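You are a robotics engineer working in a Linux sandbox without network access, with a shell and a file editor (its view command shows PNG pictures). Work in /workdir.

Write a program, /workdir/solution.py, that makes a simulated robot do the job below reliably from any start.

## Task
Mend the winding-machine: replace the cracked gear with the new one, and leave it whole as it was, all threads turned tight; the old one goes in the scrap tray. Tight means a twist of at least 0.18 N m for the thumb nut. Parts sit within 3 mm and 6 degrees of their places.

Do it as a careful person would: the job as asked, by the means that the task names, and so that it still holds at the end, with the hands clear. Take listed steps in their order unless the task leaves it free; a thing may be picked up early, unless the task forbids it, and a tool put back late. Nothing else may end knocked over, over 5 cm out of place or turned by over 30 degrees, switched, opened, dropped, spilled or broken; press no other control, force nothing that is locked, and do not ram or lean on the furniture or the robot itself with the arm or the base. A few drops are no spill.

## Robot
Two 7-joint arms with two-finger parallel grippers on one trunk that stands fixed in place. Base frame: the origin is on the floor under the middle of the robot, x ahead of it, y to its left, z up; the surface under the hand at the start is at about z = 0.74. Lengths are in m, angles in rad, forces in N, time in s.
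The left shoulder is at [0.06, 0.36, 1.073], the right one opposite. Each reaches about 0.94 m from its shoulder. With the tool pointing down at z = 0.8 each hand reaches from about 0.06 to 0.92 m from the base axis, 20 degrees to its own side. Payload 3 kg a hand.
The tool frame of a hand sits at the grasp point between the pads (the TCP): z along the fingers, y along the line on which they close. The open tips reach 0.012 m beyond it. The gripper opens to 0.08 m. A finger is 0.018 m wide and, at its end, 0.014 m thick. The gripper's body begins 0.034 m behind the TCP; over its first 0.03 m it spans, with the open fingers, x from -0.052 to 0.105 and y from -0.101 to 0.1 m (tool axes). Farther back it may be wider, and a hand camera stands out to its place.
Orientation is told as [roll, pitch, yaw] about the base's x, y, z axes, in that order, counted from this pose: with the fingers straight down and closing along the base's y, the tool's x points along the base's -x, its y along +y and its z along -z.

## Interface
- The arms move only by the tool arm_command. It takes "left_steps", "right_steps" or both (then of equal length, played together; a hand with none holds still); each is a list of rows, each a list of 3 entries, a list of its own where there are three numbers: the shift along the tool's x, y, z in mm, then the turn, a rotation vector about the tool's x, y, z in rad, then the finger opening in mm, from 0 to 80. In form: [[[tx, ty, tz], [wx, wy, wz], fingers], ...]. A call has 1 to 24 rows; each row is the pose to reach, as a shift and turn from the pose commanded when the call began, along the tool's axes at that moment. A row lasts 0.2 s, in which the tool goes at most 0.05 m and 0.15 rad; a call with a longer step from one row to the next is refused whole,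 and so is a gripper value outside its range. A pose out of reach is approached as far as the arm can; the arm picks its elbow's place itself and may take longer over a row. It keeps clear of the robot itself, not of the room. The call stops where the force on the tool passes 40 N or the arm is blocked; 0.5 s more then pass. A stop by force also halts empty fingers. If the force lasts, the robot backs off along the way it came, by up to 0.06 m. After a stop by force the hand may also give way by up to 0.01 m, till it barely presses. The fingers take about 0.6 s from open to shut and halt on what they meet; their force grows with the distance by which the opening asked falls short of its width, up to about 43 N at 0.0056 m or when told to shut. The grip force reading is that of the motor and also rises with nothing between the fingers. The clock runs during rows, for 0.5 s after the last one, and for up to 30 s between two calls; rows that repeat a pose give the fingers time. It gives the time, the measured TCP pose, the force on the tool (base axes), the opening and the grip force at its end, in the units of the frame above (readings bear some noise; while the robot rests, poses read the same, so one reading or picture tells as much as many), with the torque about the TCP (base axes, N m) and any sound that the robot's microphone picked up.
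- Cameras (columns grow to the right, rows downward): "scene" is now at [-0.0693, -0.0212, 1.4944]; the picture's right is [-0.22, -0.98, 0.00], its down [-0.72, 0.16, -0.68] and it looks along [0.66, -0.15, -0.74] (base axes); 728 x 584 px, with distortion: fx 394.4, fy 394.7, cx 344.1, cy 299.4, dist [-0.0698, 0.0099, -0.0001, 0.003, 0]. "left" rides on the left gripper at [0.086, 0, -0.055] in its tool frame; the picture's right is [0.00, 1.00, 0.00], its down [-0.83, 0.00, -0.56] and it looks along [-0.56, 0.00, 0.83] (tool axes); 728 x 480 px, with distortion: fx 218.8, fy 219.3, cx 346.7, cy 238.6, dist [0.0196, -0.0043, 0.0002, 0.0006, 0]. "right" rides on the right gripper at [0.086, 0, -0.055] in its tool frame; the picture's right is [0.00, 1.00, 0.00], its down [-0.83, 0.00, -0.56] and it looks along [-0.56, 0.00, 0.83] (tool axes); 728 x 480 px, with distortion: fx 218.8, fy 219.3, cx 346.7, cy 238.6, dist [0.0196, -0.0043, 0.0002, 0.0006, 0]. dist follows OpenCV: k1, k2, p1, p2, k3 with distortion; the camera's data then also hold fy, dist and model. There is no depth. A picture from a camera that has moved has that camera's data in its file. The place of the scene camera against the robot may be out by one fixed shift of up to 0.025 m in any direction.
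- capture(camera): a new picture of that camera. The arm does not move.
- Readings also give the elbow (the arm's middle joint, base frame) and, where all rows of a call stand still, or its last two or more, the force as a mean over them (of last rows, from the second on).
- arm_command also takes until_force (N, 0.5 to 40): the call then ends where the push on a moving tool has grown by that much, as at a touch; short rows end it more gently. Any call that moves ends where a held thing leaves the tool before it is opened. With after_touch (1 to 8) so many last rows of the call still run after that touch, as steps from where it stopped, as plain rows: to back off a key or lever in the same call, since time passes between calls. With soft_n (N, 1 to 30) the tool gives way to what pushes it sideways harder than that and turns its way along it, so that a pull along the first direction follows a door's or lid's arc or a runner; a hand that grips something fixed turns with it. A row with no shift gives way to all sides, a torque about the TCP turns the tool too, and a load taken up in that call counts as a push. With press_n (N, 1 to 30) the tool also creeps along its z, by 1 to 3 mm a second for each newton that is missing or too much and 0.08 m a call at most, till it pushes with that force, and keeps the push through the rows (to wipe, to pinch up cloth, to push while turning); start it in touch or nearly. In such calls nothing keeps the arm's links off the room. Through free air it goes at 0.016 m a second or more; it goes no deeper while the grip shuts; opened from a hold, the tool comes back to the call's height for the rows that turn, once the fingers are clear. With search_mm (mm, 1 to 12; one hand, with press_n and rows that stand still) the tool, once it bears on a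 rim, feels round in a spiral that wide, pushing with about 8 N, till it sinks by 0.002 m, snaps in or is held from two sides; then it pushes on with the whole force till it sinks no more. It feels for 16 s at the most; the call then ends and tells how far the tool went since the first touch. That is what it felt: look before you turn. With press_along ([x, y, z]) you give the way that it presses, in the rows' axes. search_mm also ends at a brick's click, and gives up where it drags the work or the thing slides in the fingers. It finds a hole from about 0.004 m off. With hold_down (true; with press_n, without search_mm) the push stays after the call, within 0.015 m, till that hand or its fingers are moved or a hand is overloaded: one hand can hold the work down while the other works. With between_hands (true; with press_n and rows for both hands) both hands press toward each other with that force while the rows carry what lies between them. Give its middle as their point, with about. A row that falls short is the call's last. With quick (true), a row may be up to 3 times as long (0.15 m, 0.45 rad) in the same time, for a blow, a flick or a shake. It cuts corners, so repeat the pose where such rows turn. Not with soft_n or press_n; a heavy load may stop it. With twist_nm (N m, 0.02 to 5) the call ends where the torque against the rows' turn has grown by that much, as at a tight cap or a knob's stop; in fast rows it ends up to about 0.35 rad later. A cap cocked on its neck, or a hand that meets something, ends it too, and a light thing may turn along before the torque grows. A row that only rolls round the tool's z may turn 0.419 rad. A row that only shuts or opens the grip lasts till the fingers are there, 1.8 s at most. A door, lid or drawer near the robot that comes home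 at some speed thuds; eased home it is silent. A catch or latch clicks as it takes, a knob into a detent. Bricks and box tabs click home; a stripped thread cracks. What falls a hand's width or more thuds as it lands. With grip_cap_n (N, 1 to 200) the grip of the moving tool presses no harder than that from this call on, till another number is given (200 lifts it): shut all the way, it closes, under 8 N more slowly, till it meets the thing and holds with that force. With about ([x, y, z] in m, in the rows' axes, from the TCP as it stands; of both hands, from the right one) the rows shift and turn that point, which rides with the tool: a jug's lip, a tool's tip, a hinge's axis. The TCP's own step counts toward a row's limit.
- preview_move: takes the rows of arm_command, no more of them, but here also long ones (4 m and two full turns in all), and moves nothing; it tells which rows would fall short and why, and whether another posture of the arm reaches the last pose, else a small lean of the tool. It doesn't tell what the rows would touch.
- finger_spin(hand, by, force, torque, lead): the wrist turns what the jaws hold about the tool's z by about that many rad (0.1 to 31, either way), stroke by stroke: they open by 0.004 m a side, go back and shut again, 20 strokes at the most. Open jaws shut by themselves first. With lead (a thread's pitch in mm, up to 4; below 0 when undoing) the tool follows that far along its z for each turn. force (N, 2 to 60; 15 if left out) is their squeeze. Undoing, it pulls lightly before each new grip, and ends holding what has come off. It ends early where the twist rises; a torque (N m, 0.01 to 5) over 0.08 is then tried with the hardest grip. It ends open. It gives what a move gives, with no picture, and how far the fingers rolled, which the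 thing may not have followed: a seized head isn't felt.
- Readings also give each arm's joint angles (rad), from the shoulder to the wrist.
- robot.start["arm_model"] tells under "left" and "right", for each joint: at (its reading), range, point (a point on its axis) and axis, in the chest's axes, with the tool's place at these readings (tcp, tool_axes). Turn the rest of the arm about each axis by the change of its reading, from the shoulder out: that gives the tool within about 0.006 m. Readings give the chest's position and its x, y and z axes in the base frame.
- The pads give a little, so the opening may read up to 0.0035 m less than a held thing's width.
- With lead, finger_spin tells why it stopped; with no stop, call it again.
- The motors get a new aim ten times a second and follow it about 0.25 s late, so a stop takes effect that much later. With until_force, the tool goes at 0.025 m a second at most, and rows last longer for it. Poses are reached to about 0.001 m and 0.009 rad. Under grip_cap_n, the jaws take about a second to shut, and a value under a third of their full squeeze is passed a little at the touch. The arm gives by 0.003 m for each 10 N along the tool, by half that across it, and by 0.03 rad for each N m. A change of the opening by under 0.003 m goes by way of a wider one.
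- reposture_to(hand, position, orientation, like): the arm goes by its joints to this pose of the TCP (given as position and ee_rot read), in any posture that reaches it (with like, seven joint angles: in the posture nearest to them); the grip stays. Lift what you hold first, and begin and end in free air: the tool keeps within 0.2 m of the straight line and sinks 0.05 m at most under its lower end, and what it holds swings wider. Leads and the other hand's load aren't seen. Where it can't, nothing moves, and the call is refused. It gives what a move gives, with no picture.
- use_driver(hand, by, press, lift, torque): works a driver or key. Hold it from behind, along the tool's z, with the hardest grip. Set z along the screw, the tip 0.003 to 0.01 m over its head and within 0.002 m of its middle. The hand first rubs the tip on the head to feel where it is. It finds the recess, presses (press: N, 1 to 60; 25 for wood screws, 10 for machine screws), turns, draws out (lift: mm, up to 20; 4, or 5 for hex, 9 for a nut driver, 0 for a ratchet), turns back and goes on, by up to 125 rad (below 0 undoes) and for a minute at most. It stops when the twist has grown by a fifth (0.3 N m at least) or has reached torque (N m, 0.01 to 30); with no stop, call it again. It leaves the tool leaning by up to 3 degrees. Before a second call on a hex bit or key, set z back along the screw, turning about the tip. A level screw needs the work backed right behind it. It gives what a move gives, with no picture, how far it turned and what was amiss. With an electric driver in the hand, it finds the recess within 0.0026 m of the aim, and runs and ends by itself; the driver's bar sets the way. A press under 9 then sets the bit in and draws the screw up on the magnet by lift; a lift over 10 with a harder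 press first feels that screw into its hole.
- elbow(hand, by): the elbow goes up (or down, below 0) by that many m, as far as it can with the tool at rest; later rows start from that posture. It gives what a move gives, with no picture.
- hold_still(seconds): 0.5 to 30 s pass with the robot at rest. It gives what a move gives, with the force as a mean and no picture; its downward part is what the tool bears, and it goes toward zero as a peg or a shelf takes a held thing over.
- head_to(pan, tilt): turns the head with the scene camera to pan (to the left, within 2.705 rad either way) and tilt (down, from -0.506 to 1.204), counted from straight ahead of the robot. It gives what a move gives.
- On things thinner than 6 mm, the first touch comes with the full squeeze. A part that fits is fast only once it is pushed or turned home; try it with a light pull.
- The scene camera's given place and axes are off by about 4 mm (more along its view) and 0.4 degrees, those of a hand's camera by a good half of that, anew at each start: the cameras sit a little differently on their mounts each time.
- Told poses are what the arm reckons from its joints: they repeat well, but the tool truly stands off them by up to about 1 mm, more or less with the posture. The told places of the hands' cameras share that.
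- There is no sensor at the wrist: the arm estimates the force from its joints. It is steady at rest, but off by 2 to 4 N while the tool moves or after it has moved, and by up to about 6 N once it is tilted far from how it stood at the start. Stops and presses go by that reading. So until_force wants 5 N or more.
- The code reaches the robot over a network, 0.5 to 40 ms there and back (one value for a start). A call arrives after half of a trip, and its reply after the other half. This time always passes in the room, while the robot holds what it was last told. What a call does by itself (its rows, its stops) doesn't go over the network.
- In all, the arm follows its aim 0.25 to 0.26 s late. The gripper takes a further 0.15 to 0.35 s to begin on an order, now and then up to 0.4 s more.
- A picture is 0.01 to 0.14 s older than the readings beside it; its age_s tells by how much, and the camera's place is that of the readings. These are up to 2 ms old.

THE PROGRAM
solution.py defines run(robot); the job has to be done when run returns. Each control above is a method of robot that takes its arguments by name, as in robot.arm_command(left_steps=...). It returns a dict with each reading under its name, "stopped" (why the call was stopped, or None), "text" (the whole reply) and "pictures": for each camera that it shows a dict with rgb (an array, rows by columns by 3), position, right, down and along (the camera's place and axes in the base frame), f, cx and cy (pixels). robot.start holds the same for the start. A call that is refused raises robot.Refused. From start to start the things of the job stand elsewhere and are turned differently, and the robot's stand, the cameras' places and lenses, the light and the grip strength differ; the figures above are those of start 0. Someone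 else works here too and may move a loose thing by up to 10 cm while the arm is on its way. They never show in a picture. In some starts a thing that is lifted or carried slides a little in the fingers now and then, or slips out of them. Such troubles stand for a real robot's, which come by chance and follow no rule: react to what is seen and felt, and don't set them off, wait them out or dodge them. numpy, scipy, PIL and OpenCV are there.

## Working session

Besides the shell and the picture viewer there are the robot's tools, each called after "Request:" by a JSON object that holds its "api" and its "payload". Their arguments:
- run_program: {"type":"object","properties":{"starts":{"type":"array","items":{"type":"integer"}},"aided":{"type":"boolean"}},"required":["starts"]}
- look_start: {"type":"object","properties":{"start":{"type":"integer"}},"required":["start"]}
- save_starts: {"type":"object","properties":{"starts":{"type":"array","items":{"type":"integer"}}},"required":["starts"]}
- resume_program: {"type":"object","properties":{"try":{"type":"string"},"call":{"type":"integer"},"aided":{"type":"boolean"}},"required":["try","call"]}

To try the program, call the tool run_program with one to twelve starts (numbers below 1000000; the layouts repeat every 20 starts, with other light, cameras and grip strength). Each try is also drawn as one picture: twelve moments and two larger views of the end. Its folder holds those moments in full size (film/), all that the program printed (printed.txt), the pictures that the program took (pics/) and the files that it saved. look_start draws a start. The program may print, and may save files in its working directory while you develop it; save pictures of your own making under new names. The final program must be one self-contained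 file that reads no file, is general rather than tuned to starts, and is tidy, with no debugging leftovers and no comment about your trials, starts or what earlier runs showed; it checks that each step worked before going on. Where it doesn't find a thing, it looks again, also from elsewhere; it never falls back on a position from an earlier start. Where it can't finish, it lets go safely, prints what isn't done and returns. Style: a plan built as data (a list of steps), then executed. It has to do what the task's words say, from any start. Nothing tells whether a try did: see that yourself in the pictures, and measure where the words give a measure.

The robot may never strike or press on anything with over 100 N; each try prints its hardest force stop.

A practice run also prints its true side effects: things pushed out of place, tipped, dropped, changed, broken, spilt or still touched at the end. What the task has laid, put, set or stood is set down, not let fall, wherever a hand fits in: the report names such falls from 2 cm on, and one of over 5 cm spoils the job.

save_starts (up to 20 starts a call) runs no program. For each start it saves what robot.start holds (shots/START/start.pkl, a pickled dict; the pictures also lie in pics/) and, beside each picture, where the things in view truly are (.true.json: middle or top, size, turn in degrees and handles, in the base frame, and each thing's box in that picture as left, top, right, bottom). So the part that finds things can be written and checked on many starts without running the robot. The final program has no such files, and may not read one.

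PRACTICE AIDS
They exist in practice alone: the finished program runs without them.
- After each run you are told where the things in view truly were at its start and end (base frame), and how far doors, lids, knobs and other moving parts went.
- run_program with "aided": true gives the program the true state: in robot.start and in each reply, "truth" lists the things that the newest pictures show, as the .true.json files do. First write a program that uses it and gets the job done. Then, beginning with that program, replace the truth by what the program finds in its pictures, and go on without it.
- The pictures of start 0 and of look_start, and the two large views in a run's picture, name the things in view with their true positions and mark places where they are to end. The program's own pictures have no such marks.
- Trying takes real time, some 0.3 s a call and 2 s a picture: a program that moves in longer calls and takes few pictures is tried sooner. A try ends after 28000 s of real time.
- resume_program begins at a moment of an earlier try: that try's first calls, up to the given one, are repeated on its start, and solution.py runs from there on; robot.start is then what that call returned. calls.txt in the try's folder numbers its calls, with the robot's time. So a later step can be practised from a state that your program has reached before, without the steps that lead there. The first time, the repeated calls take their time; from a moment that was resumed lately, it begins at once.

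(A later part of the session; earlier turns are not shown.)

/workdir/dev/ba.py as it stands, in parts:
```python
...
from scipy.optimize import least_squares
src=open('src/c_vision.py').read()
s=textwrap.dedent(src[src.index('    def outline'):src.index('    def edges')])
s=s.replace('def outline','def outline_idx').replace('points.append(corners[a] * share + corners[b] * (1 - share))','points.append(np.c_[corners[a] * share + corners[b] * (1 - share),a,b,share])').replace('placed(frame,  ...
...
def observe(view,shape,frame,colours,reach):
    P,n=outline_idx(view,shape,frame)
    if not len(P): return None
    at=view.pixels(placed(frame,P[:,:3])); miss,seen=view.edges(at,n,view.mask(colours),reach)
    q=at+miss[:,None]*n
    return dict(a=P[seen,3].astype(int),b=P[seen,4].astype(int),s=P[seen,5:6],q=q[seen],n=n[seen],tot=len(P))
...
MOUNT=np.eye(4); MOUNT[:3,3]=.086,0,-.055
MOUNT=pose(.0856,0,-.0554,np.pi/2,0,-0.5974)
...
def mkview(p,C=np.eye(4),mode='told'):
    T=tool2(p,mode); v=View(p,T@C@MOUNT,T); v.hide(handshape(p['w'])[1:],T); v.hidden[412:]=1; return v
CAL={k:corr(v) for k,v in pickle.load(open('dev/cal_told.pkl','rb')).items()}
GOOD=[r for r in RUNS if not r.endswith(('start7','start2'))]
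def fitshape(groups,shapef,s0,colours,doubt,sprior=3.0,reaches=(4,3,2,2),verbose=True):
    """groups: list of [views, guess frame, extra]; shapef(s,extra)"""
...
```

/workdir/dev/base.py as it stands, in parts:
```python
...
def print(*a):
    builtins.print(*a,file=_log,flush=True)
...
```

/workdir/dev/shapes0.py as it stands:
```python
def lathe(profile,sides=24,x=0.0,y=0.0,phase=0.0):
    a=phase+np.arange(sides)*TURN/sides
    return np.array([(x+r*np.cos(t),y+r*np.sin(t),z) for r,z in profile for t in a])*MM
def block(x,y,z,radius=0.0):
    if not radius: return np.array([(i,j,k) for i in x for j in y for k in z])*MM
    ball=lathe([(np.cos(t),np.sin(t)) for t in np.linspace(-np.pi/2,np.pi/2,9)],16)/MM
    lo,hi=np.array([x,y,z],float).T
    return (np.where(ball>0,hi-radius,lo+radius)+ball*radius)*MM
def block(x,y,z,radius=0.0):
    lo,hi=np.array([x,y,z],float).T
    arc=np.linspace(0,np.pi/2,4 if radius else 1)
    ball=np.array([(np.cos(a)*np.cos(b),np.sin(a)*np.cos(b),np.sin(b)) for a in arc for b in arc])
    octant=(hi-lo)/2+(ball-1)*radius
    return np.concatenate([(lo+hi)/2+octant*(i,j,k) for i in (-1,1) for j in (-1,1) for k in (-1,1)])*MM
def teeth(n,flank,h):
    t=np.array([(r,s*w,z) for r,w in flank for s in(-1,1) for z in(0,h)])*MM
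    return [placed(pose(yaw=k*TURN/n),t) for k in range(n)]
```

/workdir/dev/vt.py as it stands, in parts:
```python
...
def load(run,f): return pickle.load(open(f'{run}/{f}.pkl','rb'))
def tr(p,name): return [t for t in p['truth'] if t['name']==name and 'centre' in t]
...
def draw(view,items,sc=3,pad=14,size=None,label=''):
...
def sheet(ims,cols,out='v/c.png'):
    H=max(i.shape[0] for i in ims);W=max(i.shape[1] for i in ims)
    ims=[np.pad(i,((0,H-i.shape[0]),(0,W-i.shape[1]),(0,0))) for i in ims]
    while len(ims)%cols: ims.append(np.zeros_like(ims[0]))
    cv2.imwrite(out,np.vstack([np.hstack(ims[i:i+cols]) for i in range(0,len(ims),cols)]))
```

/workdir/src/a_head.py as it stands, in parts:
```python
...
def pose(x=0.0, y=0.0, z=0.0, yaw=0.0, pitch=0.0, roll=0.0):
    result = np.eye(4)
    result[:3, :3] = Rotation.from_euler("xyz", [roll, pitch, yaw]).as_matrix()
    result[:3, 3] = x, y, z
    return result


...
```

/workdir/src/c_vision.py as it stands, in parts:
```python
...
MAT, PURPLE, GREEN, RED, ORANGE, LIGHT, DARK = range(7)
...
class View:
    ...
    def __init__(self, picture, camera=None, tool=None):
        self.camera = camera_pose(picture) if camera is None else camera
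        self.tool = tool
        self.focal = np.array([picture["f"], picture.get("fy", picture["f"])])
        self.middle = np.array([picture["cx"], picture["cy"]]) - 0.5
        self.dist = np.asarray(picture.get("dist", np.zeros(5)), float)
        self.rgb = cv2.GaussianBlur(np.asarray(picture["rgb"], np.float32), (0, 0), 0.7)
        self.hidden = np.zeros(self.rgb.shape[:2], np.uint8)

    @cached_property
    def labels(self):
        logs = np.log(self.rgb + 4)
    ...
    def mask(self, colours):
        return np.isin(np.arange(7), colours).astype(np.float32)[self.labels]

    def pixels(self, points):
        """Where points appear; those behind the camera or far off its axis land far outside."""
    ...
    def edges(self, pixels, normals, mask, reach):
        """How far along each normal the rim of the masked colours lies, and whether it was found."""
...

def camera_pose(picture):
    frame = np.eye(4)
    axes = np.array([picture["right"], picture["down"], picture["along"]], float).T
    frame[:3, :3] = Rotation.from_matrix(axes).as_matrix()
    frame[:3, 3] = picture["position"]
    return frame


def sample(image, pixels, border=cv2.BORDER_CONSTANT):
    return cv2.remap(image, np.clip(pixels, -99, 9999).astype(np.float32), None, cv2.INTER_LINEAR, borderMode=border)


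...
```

View /workdir/v/c.png

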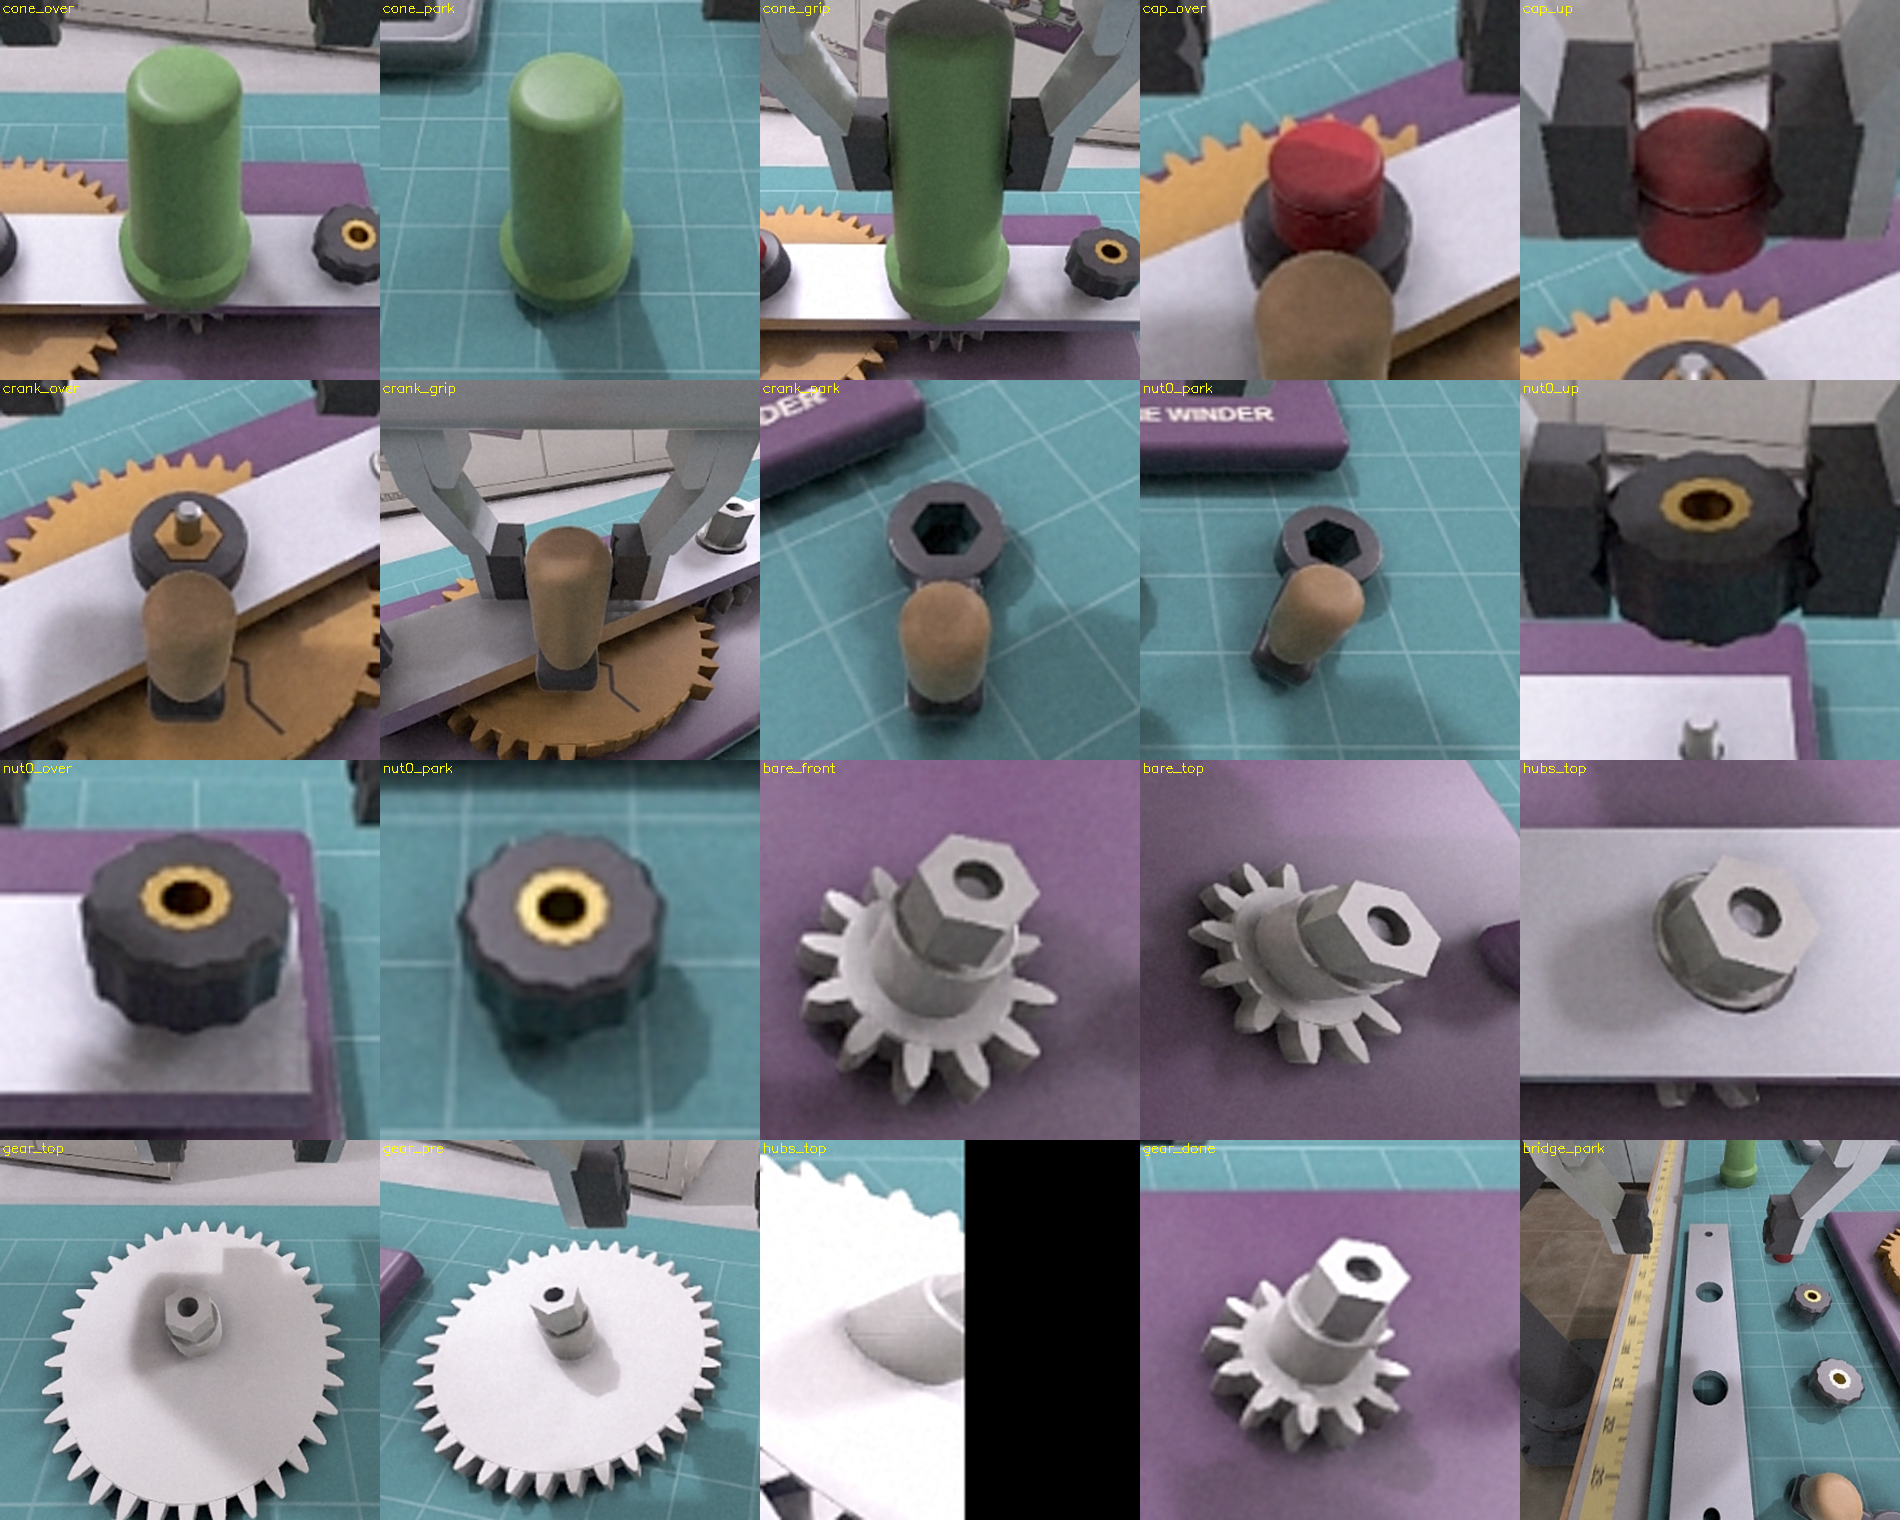

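```bash
cd /workdir; cat > dev/t6.py <<'E'
exec(open('dev/ba.py').read())
def V(run,f): return mkview(load(run,f),CAL[run])
def T(run,f,name,z=None,yaw=0):
    p=load(run,f); t=min(tr(p,name),key=lambda t:norm(np.array(t['centre'])-p['tcp'])); return pose(*t['centre'][:2],t['foot_top_z'][0] if z is None else z,(t['yaw']+yaw)*DEG)
FLAT=[.003,.003,.0002,.001,.001,.05]
ims=[]
def show(groups,F,shape,s,idx):
    print('   off',np.array([np.concatenate(gap(g[1],f)) for g,f in zip(groups,F)]).mean(0)*1000,np.array([np.concatenate(gap(g[1],f)) for g,f in zip(groups,F)]).std(0)*1000)
    for i,j in idx: ims.append(draw(groups[i][0][j],[(shape(s,groups[i][2]),F[i])],size=(470,380)))
print('plate'); plate=lambda s,e:[block((-s[0],s[0]),(-s[1],s[1]),(s[2],s[3]),s[4])]
g=[[[V(r,f) for f in ['cal0','cal1','cal2','cal3','cone_over','cap_over']],T(r,'cal0','winder base',yaw=90),0] for r in GOOD]+[[[V(r,f) for f in ['bare_front','bare_top','gear_far2']],T(r,'bare_front','winder base',yaw=90),0] for r in GOOD]
s,F=fitshape(g,plate,[65,125,2,16,3],[PURPLE],FLAT); show(g,F,plate,s,[(0,5),(12,0)])
print('cone'); cone=lambda s,e:[lathe([(s[0],0),(s[0],s[1])]),lathe([(s[2],10),(s[3],76),(s[4],80),(s[5],s[6])])]
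g=[[[V(r,f) for f in ['cal0','cal1','cal2','cal3','cone_over']],T(r,'cal0','winding cone'),0] for r in GOOD]+[[[V(r,f) for f in ['cone_park','cap_park']],T(r,'cone_park','winding cone'),0] for r in GOOD]
s,F=fitshape(g,cone,[22,10,19,13.5,12,8,82],[GREEN],[.003,.003,.0003,.01,.01,.001]); show(g,F,cone,s,[(0,4),(12,0)])
print('cap'); cap=lambda s,e:[lathe([(s[0],0),(s[1],s[2]),(s[3],s[4])])]
g=[[[V(r,f) for f in ['cap_park','nut1_park','bridge_park']],T(r,'cap_park','axle cap',.751),0] for r in GOOD]
s,F=fitshape(g,cap,[9,9,11,7,13],[RED],FLAT,sprior=1); show(g,F,cap,s,[(0,0),(5,1)])
print('nut'); nut=lambda s,e:[lathe([(s[0],s[1]),(s[0],s[2])])]
g=[[[V(r,f) for f in ['nut0_park','nut1_park','bridge_park']],T(r,'nut0_park','thumb nut',.751),0] for r in GOOD]
s,F=fitshape(g,nut,[12.6,5,16],[DARK],FLAT); show(g,F,nut,s,[(0,0),(5,1)])
g=[[[V(r,f) for f in ['nut0_over','crank_park']],T(r,'nut0_over','thumb nut',.791),0] for r in GOOD]
s,F=fitshape(g,nut,[12.6,5,16],[DARK],FLAT); show(g,F,nut,s,[(0,0),(5,1)])
print('gear'); gear=lambda s,e:[lathe([(s[0],s[6]*e),(s[0],s[6])],72)]+[t+[0,0,s[6]*e*MM] for t in teeth(36,[(49,s[1]),(53.5,s[2]),(s[3],s[4])],s[6]*(1-e))]
for e,col in [(1,[LIGHT]),(0,[LIGHT,DARK])]:
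    g=[[[V(r,f) for f in ['gear_top']+(['gear_pre'] if not r.endswith('t8') else [])],T(r,'gear_top','gear',.751),e] for r in GOOD[3:]]
    s,F=fitshape(g,gear,[50,2.5,1.8,56.5,.6,0,8],col,FLAT); show(g,F,gear,s,[(0,0),(4,1)])
print('pinion'); pin=lambda s,e:[lathe([(s[0],s[6]*e),(s[0],s[6])],36),lathe([(s[5],8),(s[5],24)]),lathe([(s[7],24),(s[7],s[8])],6,phase=np.pi/6)]+[t+[0,0,s[6]*e*MM] for t in teeth(12,[(13.5,s[1]),(17.5,s[2]),(s[3],s[4])],s[6]*(1-e))]
for e,col in [(1,[LIGHT]),(0,[LIGHT,DARK])]:
    g=[[[V(r,f) for f in ['bare_top','bare_front']],T(r,'bare_front','pinion',.769),e] for r in GOOD]
    s,F=fitshape(g,pin,[14,2,1.8,20.7,.6,9.2,8,8.1,35],col,FLAT); show(g,F,pin,s,[(3*e,1)])
sheet(ims,4)
E
python dev/t6.py
```

```text
plate
s [ 65.2  125.31   2.34  16.19   4.82] mad 0.259 share 0.82
   off [ 0.11  0.06  0.    0.78 -0.52 -0.08] [0.7  0.74 0.2  0.61 0.64 1.61]
cone
s [21.94 13.38 17.97 13.52 12.86 11.17 81.57] mad 0.321 share 0.97
   off [ 0.06  0.26 -0.01 -0.27  0.78 -0.02] [0.76 0.34 0.15 1.51 2.05 0.01]
cap
s [ 8.76  8.77 12.15  7.   13.  ] mad 0.206 share 1.00
   off [ 0.09  0.1  -0.01  0.01 -0.   -0.51] [0.77 0.4  0.04 0.01 0.   4.83]
nut
s [13.33 11.77 14.6 ] mad 0.500 share 0.49
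   off [ 0.33  0.08  0.    0.01  0.02 -1.72] [0.67 0.56 0.09 0.02 0.02 7.94]
s [12.91  6.12 15.56] mad 0.405 share 0.83
   off [-0.48  0.05  0.   -0.01 -0.02  2.42] [ 0.64  0.37  0.07  0.01  0.02 14.61]
gear
s [50.1   2.93  1.91 56.27  0.75  0.    9.22] mad 0.157 share 0.91
   off [-0.2  -0.37  0.   -0.1  -0.41  3.09] [0.74 0.82 0.15 0.35 0.37 4.74]
s [50.17  2.91  1.84 56.25  0.56  0.    9.12] mad 0.238 share 0.89
   off [-0.15 -0.35  0.23 -0.26  0.45  3.12] [0.74 0.81 0.16 0.18 0.29 4.59]
pinion
s [14.41  2.01  1.93 20.65  0.8   9.58  8.46  8.14 34.99] mad 0.219 share 0.80
   off [ 0.29 -0.05 -0.01  0.03  0.02 -4.22] [ 0.76  0.46  0.19  0.07  0.12 10.75]
s [14.49  1.94  1.91 20.61  0.69  9.55  8.32  8.15 34.81] mad 0.265 share 0.74
   off [ 0.37  0.    0.12 -0.    0.04 -4.19] [ 0.75  0.52  0.18  0.05  0.13 11.27]
```

View /workdir/v/c.png

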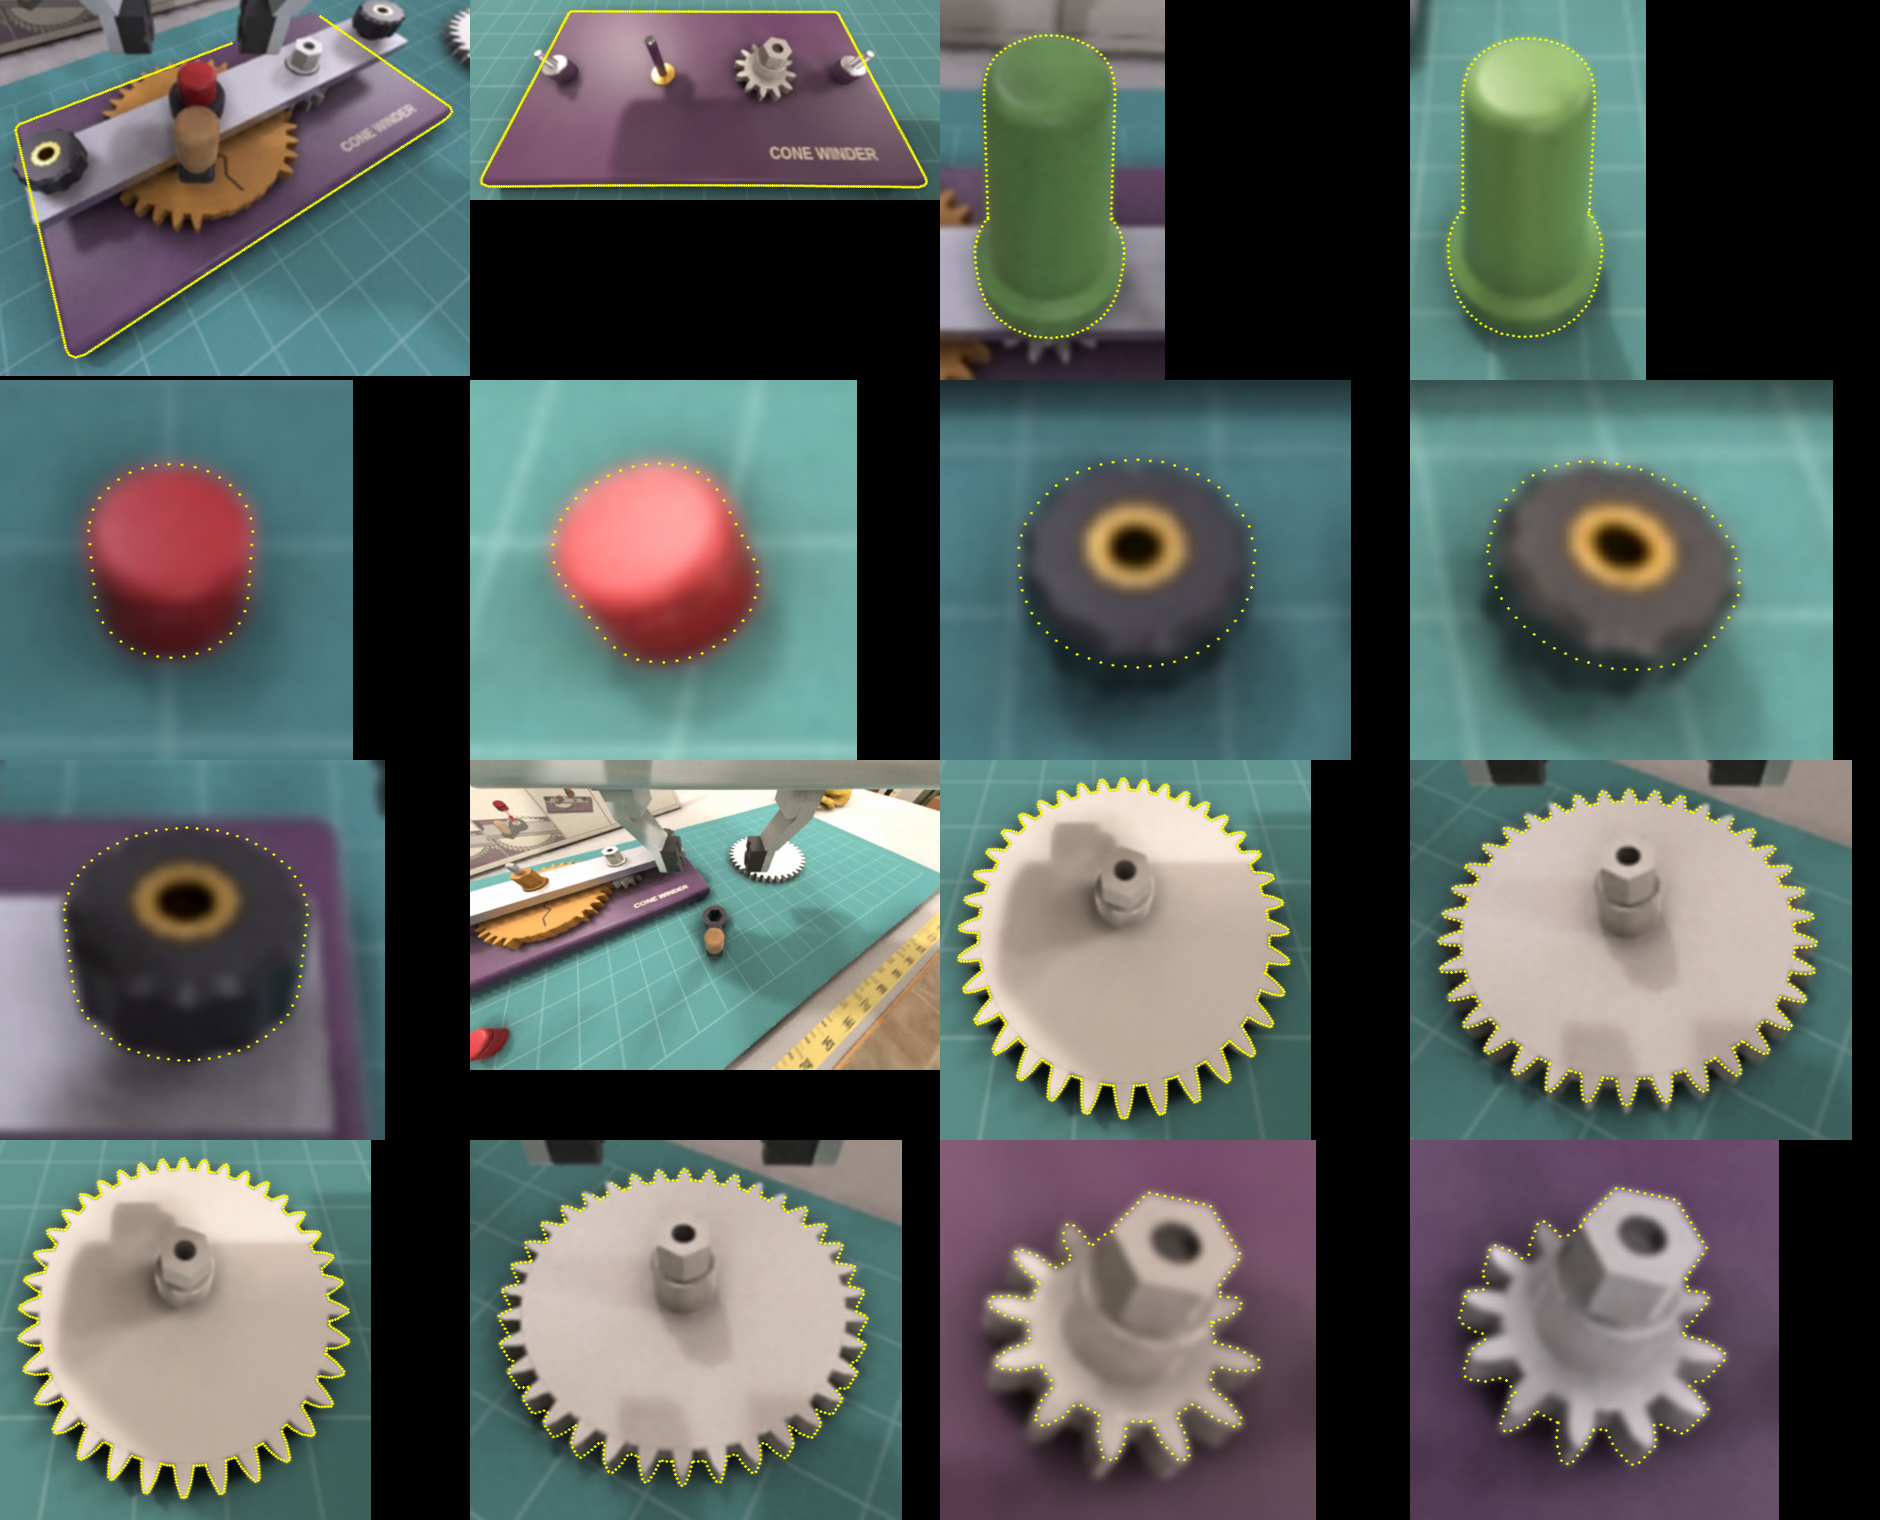

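```bash
cd /workdir
python - <<'E'
s=open('dev/t6.py').read()
s=s[:s.index("print('plate')")]+'''
print('ring'); ring=lambda s,e:[lathe([(s[0],s[1])])]
g=[[[V(r,f) for f in ['nut0_park','nut1_park','bridge_park']],T(r,'nut0_park','thumb nut',.751),0] for r in GOOD]+[[[V(r,f) for f in ['nut0_over','cap_park']],T(r,'nut0_over','thumb nut',.791),0] for r in GOOD]
s,F=fitshape(g,ring,[5.7,16],[ORANGE,LIGHT,GREEN],FLAT,sprior=1); show(g,F,ring,s,[(0,0),(12,0)])
g=[[a[0],f,0] for a,f in zip(g,F)]
s,F=fitshape(g,ring,[12.8,15],[DARK],[1e-5]*6,sprior=1); show(g,F,ring,s,[(0,0),(12,0)])
print('handle'); 
def CR(r,f,z):
    G=T(r,f,'crank',z,180); return G@pose(.0135)
handle=lambda s,e:[lathe([(s[0],s[1]),(s[0],s[2]),(s[0]*.7,s[3])],x=s[4])]
hub=lambda s,e:[lathe([(s[0],s[1])]),block((s[2],0),(-s[3],s[3]),(s[4],s[4]))]
g=[[[V(r,f) for f in ['crank_park','nut0_park','nut1_park','nut0_over','nut0_up']],CR(r,'crank_park',.751),0] for r in GOOD]
s,F=fitshape(g,hub,[14,12,-41,7,6],[DARK],FLAT,sprior=2,reaches=(6,4,3,2,2,2)); show(g,F,hub,s,[(0,0),(3,1)])
g=[[a[0],f,0] for a,f in zip(g,F)]
s,F=fitshape(g,handle,[7,8,35,40,-33],[ORANGE],[1e-4]*5+[.05],sprior=3,reaches=(6,4,3,2,2,2)); show(g,F,handle,s,[(0,0),(3,1)])
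print([ (t['tilt'],t['size'],t['foot_top_z']) for r in GOOD for t in tr(load(r,'nut0_park'),'crank')])
print('bridge'); br=lambda s,e:[block((-s[0],s[0]),(s[1],s[2]),(s[3],s[3]))]
g=[[[V(r,f) for f in ['bridge_park']+(['bridge_pre'] if '009' in r else [])],T(r,'bridge_park','gear bridge',.751,90),0] for r in GOOD]
s,F=fitshape(g,br,[18,-116,116,8],[LIGHT],FLAT,sprior=1); show(g,F,br,s,[(0,0),(4,1)])
g2=[[[V(r,f) for f in ['bridge_front','bridge_over','nut1_park']],T(r,'bridge_front','gear bridge',.783,90),0] for r in GOOD]
s,F2=fitshape(g2,br,[18,-116,116,8],[LIGHT],FLAT,sprior=1); show(g2,F2,br,s,[(0,0),(4,1)])
holes=lambda s,e:[lathe([(s[0],8)],y=s[1]),lathe([(s[0],8)],y=s[2]),lathe([(s[3],8)],y=s[4]),lathe([(s[3],8)],y=s[5])]
g=[[a[0],f,0] for a,f in zip(g,F)]
s,F=fitshape(g,holes,[10,30,-42.6,3.5,100,-100],[MAT,DARK],[.001,.001,1e-4,1e-4,1e-4,1e-4],sprior=[1,.5,.5,1,.1,.1]); show(g,F,holes,s,[(0,0),(4,1)])
print('tray')
def tray(s,e):
    return [np.concatenate([lathe([(s[2]-s[4],1),(s[2],s[3])],16,x=i*(s[0]-s[2]),y=j*(s[1]-s[2])) for i in(-1,1) for j in(-1,1)])]
g=[[[V(r,f) for f in ['cal0','cal2','cone_park','cal3']],T(r,'cal2','scrap tray',.751,90),0] for r in GOOD]
s,F=fitshape(g,tray,[80,75,10,20,1],[LIGHT,DARK],FLAT,sprior=3); show(g,F,tray,s,[(0,2),(4,1)])
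sheet(ims,4)
'''
open('dev/t7.py','w').write(s)
E
python dev/t7.py
```

```text
ring
s [ 5.57 16.19] mad 0.180 share 0.73
   off [ 0.28  0.07  0.   -0.   -0.    0.5 ] [0.71 0.33 0.05 0.01 0.01 1.14]
s [13.21 14.67] mad 0.500 share 0.54
   off [-0.  0. -0. -0. -0. -0.] [0. 0. 0. 0. 0. 0.]
handle
s [ 13.99  11.45 -42.93   8.14   5.35] mad 0.500 share 0.72
   off [ 2.33 -1.21 -0.   -0.07 -0.07 -2.36] [0.52 0.27 0.09 0.09 0.09 5.16]
s [  8.01  13.82  34.16  37.9  -35.42] mad 0.500 share 0.82
   off [-0.   -0.    0.    0.   -0.    3.86] [0.05 0.03 0.03 0.   0.   3.53]
[(4, [0.055, 0.028, 0.04], [0.749, 0.793]), (4, [0.055, 0.028, 0.04], [0.749, 0.793]), (4, [0.055, 0.028, 0.04], [0.749, 0.793]), (4, [0.055, 0.028, 0.04], [0.749, 0.793]), (4, [0.055, 0.028, 0.04], [0.749, 0.793]), (4, [0.055, 0.028, 0.04], [0.749, 0.793]), (4, [0.055, 0.028, 0.04], [0.749, 0.793]), (4, [0.055, 0.028, 0.04], [0.749, 0.793]), (4, [0.055, 0.028, 0.04], [0.749, 0.793])]
bridge
s [  18.14 -116.22  116.56    7.59] mad 0.138 share 1.00
   off [-0.12  0.34 -0.    0.12 -0.03  0.81] [0.52 0.47 0.2  0.35 0.05 2.42]
s [  18.05 -115.93  116.05    7.97] mad 0.163 share 0.94
   off [ 0.12  0.13 -0.    0.1  -0.06  0.8 ] [0.64 0.41 0.12 0.67 0.91 2.8 ]
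s [  10.13   30.06  -42.53    3.66  100.   -100.03] mad 0.210 share 0.95
   off [ 0.02 -0.28 -0.   -0.   -0.    0.  ] [0.03 0.57 0.03 0.   0.   0.  ]
tray
s [80.57 74.92 11.93 17.95  2.04] mad 0.500 share 0.54
   off [ 0.17  0.66  0.45 -0.54  0.76  0.04] [0.81 0.93 0.26 0.23 0.32 2.93]
```

View /workdir/v/c.png

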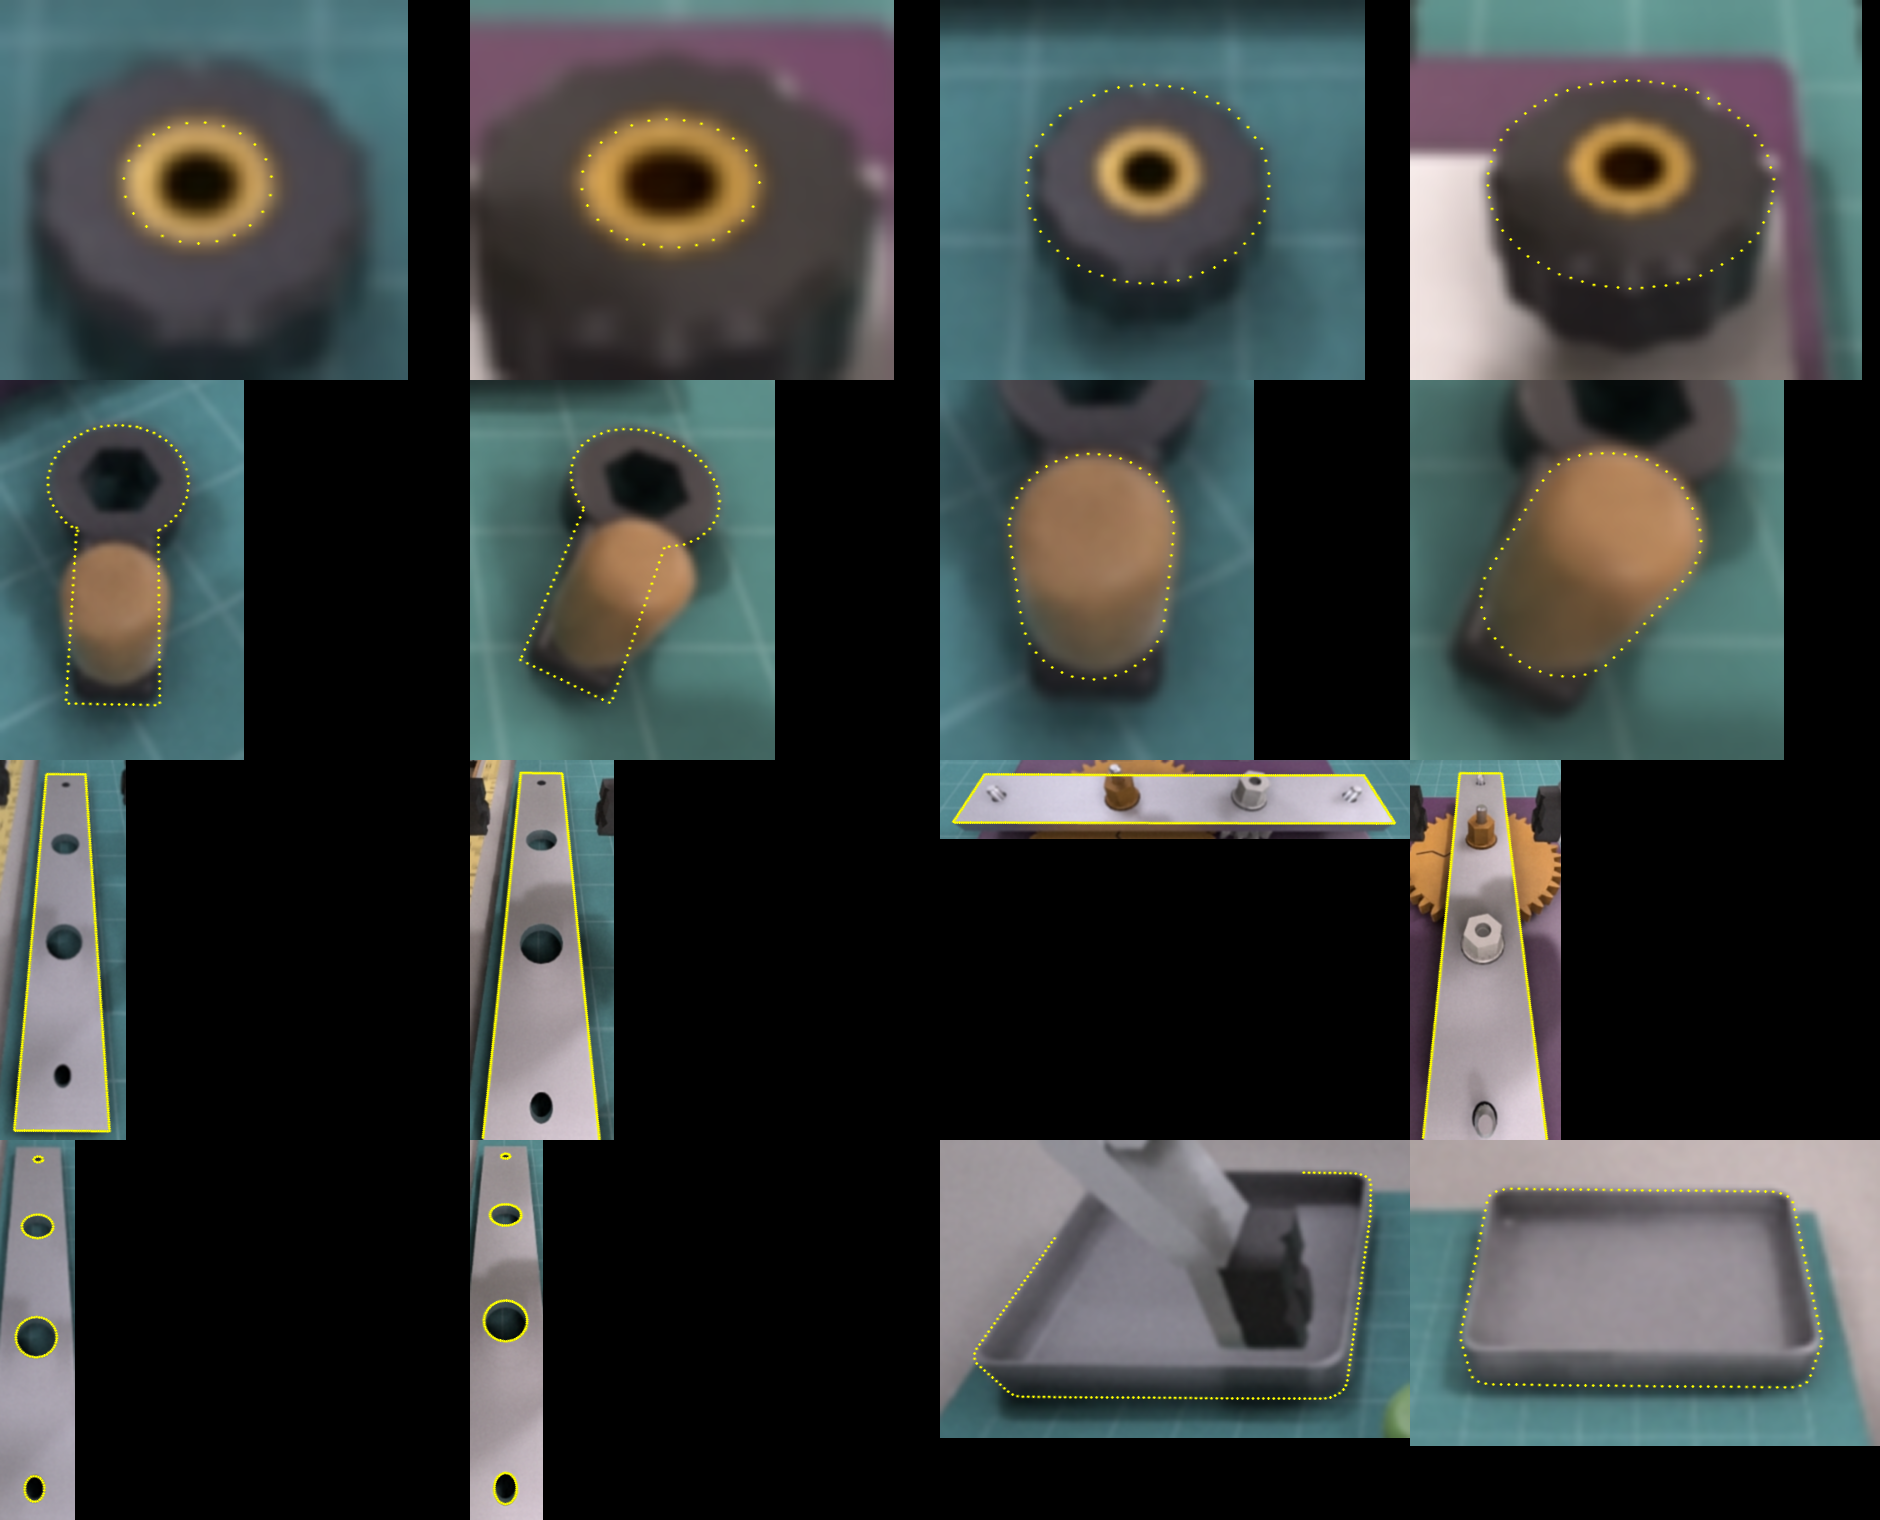

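```bash
cd /workdir; python - <<'E'
s=open('src/c_vision.py').read()
old=s[s.index('    def edges'):s.index('def camera_pose')]
new='''    def edges(self, pixels, normals, colours, reach):
        """How far along each normal the rim of these colours lies, and whether one was found."""
        steps = np.arange(-reach - 2.5, reach + 2.6, 0.5)
        line = pixels[:, None] + steps[:, None] * normals[:, None]
        colour = sample(self.rgb, line, cv2.BORDER_REPLICATE)
        contrast = colour[:, :-8] - colour[:, 8:]
        contrast /= norm(contrast, axis=2, keepdims=True) + 1e-6
        slope = ((colour[:, 2:-6] - colour[:, 6:-2]) * contrast).sum(2)
        before, peak, after, steps = slope[:, :-2], slope[:, 1:-1], slope[:, 2:], steps[5:-5]
        merit = peak * (peak >= np.maximum(before, after)) * (peak > 6) * (1 - 0.4 * abs(steps) / reach)
        if colours:
            inside = sample(self.mask(colours), line)
            gate = inside[:, :-10] * (1 - inside[:, 10:])
            merit *= gate * (gate > 0.4)
        best = np.arange(len(line)), np.argmax(merit, 1)
        fine = (after - before)[best] / np.maximum(4 * (2 * peak - before - after)[best], 1e-3)
        return steps[best[1]] + np.clip(fine, -0.25, 0.25), merit[best] > 0


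'''
s=s.replace(old,new)
s=s.replace('''        return np.isin(np.arange(7), colours).astype(np.float32)[self.labels]
''','''        if colours not in self.masks:
            self.masks[colours] = np.isin(np.arange(7), colours).astype(np.float32)[self.labels]
        return self.masks[colours]
''').replace('''np.uint8)

    @cached''','''np.uint8)
        self.masks = {}

    @cached''')
open('src/c_vision.py','w').write(s)
b=open('dev/ba.py').read().replace('view.mask(colours),reach','tuple(colours),reach'); open('dev/ba.py','w').write(b)
s=open('dev/t6.py').read()
s=s[:s.index("print('plate')")]+'''
print('ring'); ring=lambda s,e:[lathe([(s[0],s[1])])]
g=[[[V(r,f) for f in ['nut0_park','nut1_park','bridge_park']],T(r,'nut0_park','thumb nut',.751),0] for r in GOOD]+[[[V(r,f) for f in ['nut0_over','cap_park']],T(r,'nut0_over','thumb nut',.791),0] for r in GOOD]
s,F=fitshape(g,ring,[5.7,16],[ORANGE,LIGHT,GREEN],FLAT,sprior=1)
g=[[a[0],f,0] for a,f in zip(g,F)]
s,F=fitshape(g,ring,[12.8,15],[DARK],[1e-5]*6,sprior=1); show(g,F,ring,s,[(0,0),(12,0)])
s,F=fitshape(g,ring,[3,16],[],[1e-5]*6,sprior=1,reaches=(2,2,1)); show(g,F,ring,s,[(0,0),(12,0)])
def CR(r,f,z):
    G=T(r,f,'crank',z,180); return G@pose(.0150,0,.001,pitch=-4*DEG)
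handle=lambda s,e:[lathe([(s[0],s[1]),(s[0],s[2]),(s[0]*.7,s[3])],x=s[4])]
hub=lambda s,e:[lathe([(s[0],s[1])]),block((s[2],0),(-s[3],s[3]),(s[4],s[4]))]
hole=lambda s,e:[lathe([(s[0],s[1])],6,phase=np.pi/2)]
g=[[[V(r,f) for f in ['crank_park','nut0_park','nut1_park','nut0_over','nut0_up','bridge_park']],CR(r,'crank_park',.751),0] for r in GOOD]
s,F=fitshape(g,hole,[8.4,12],[],FLAT,sprior=2,reaches=(3,3,2,2,2)); show(g,F,hole,s,[(0,0),(3,1)])
g=[[a[0],f,0] for a,f in zip(g,F)]
s,F=fitshape(g,handle,[7,10,35,40,-33],[ORANGE],[1e-4]*5+[.05],sprior=3,reaches=(6,4,3,2,2,2)); show(g,F,handle,s,[(0,0),(3,5)])
g=[[a[0],f,0] for a,f in zip(g,F)]
s,F=fitshape(g,hub,[14,12,-41,7,9],[DARK],[1e-4]*6,sprior=2,reaches=(4,3,2,2,2)); show(g,F,hub,s,[(0,0),(3,5)])
ims2=[]
for r in GOOD[::2]:
  for f in ['nut0_park','crank_over']:
    v=V(r,f); pal=np.array([(160,160,0),(160,0,120),(0,200,0),(0,0,255),(0,160,255),(255,255,255),(40,40,40)],np.uint8)
    ims.append(cv2.resize(pal[v.labels][::-1,::-1][80:380,190:560],None,fx=1.26,fy=1.26,interpolation=0))
sheet(ims,4)
'''
open('dev/t7.py','w').write(s)
E
python dev/t7.py
```

```text
ring
s [ 5.56 16.36] mad 0.158 share 0.71
s [13.25 14.71] mad 0.405 share 0.45
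   off [-0.  0. -0. -0. -0.  0.] [0. 0. 0. 0. 0. 0.]
s [ 3.03 16.2 ] mad 0.204 share 0.93
   off [-0.  0.  0. -0. -0. -0.] [0. 0. 0. 0. 0. 0.]
s [ 8.29 11.17] mad 0.342 share 0.83
   off [ 1.39 -0.67 -0.    0.02  0.03 -0.32] [ 0.44  0.24  0.2   0.03  0.04 11.2 ]
s [  7.98  15.5   37.04  40.11 -34.59] mad 0.337 share 0.78
   off [ 0.    0.    0.    0.   -0.   -2.36] [ 0.04  0.02  0.05  0.    0.   11.07]
s [ 14.05  10.1  -42.38   8.08   6.57] mad 0.504 share 0.56
   off [ 0.1  -0.04  0.01  0.    0.   -0.  ] [0.05 0.15 0.05 0.   0.   0.  ]
```

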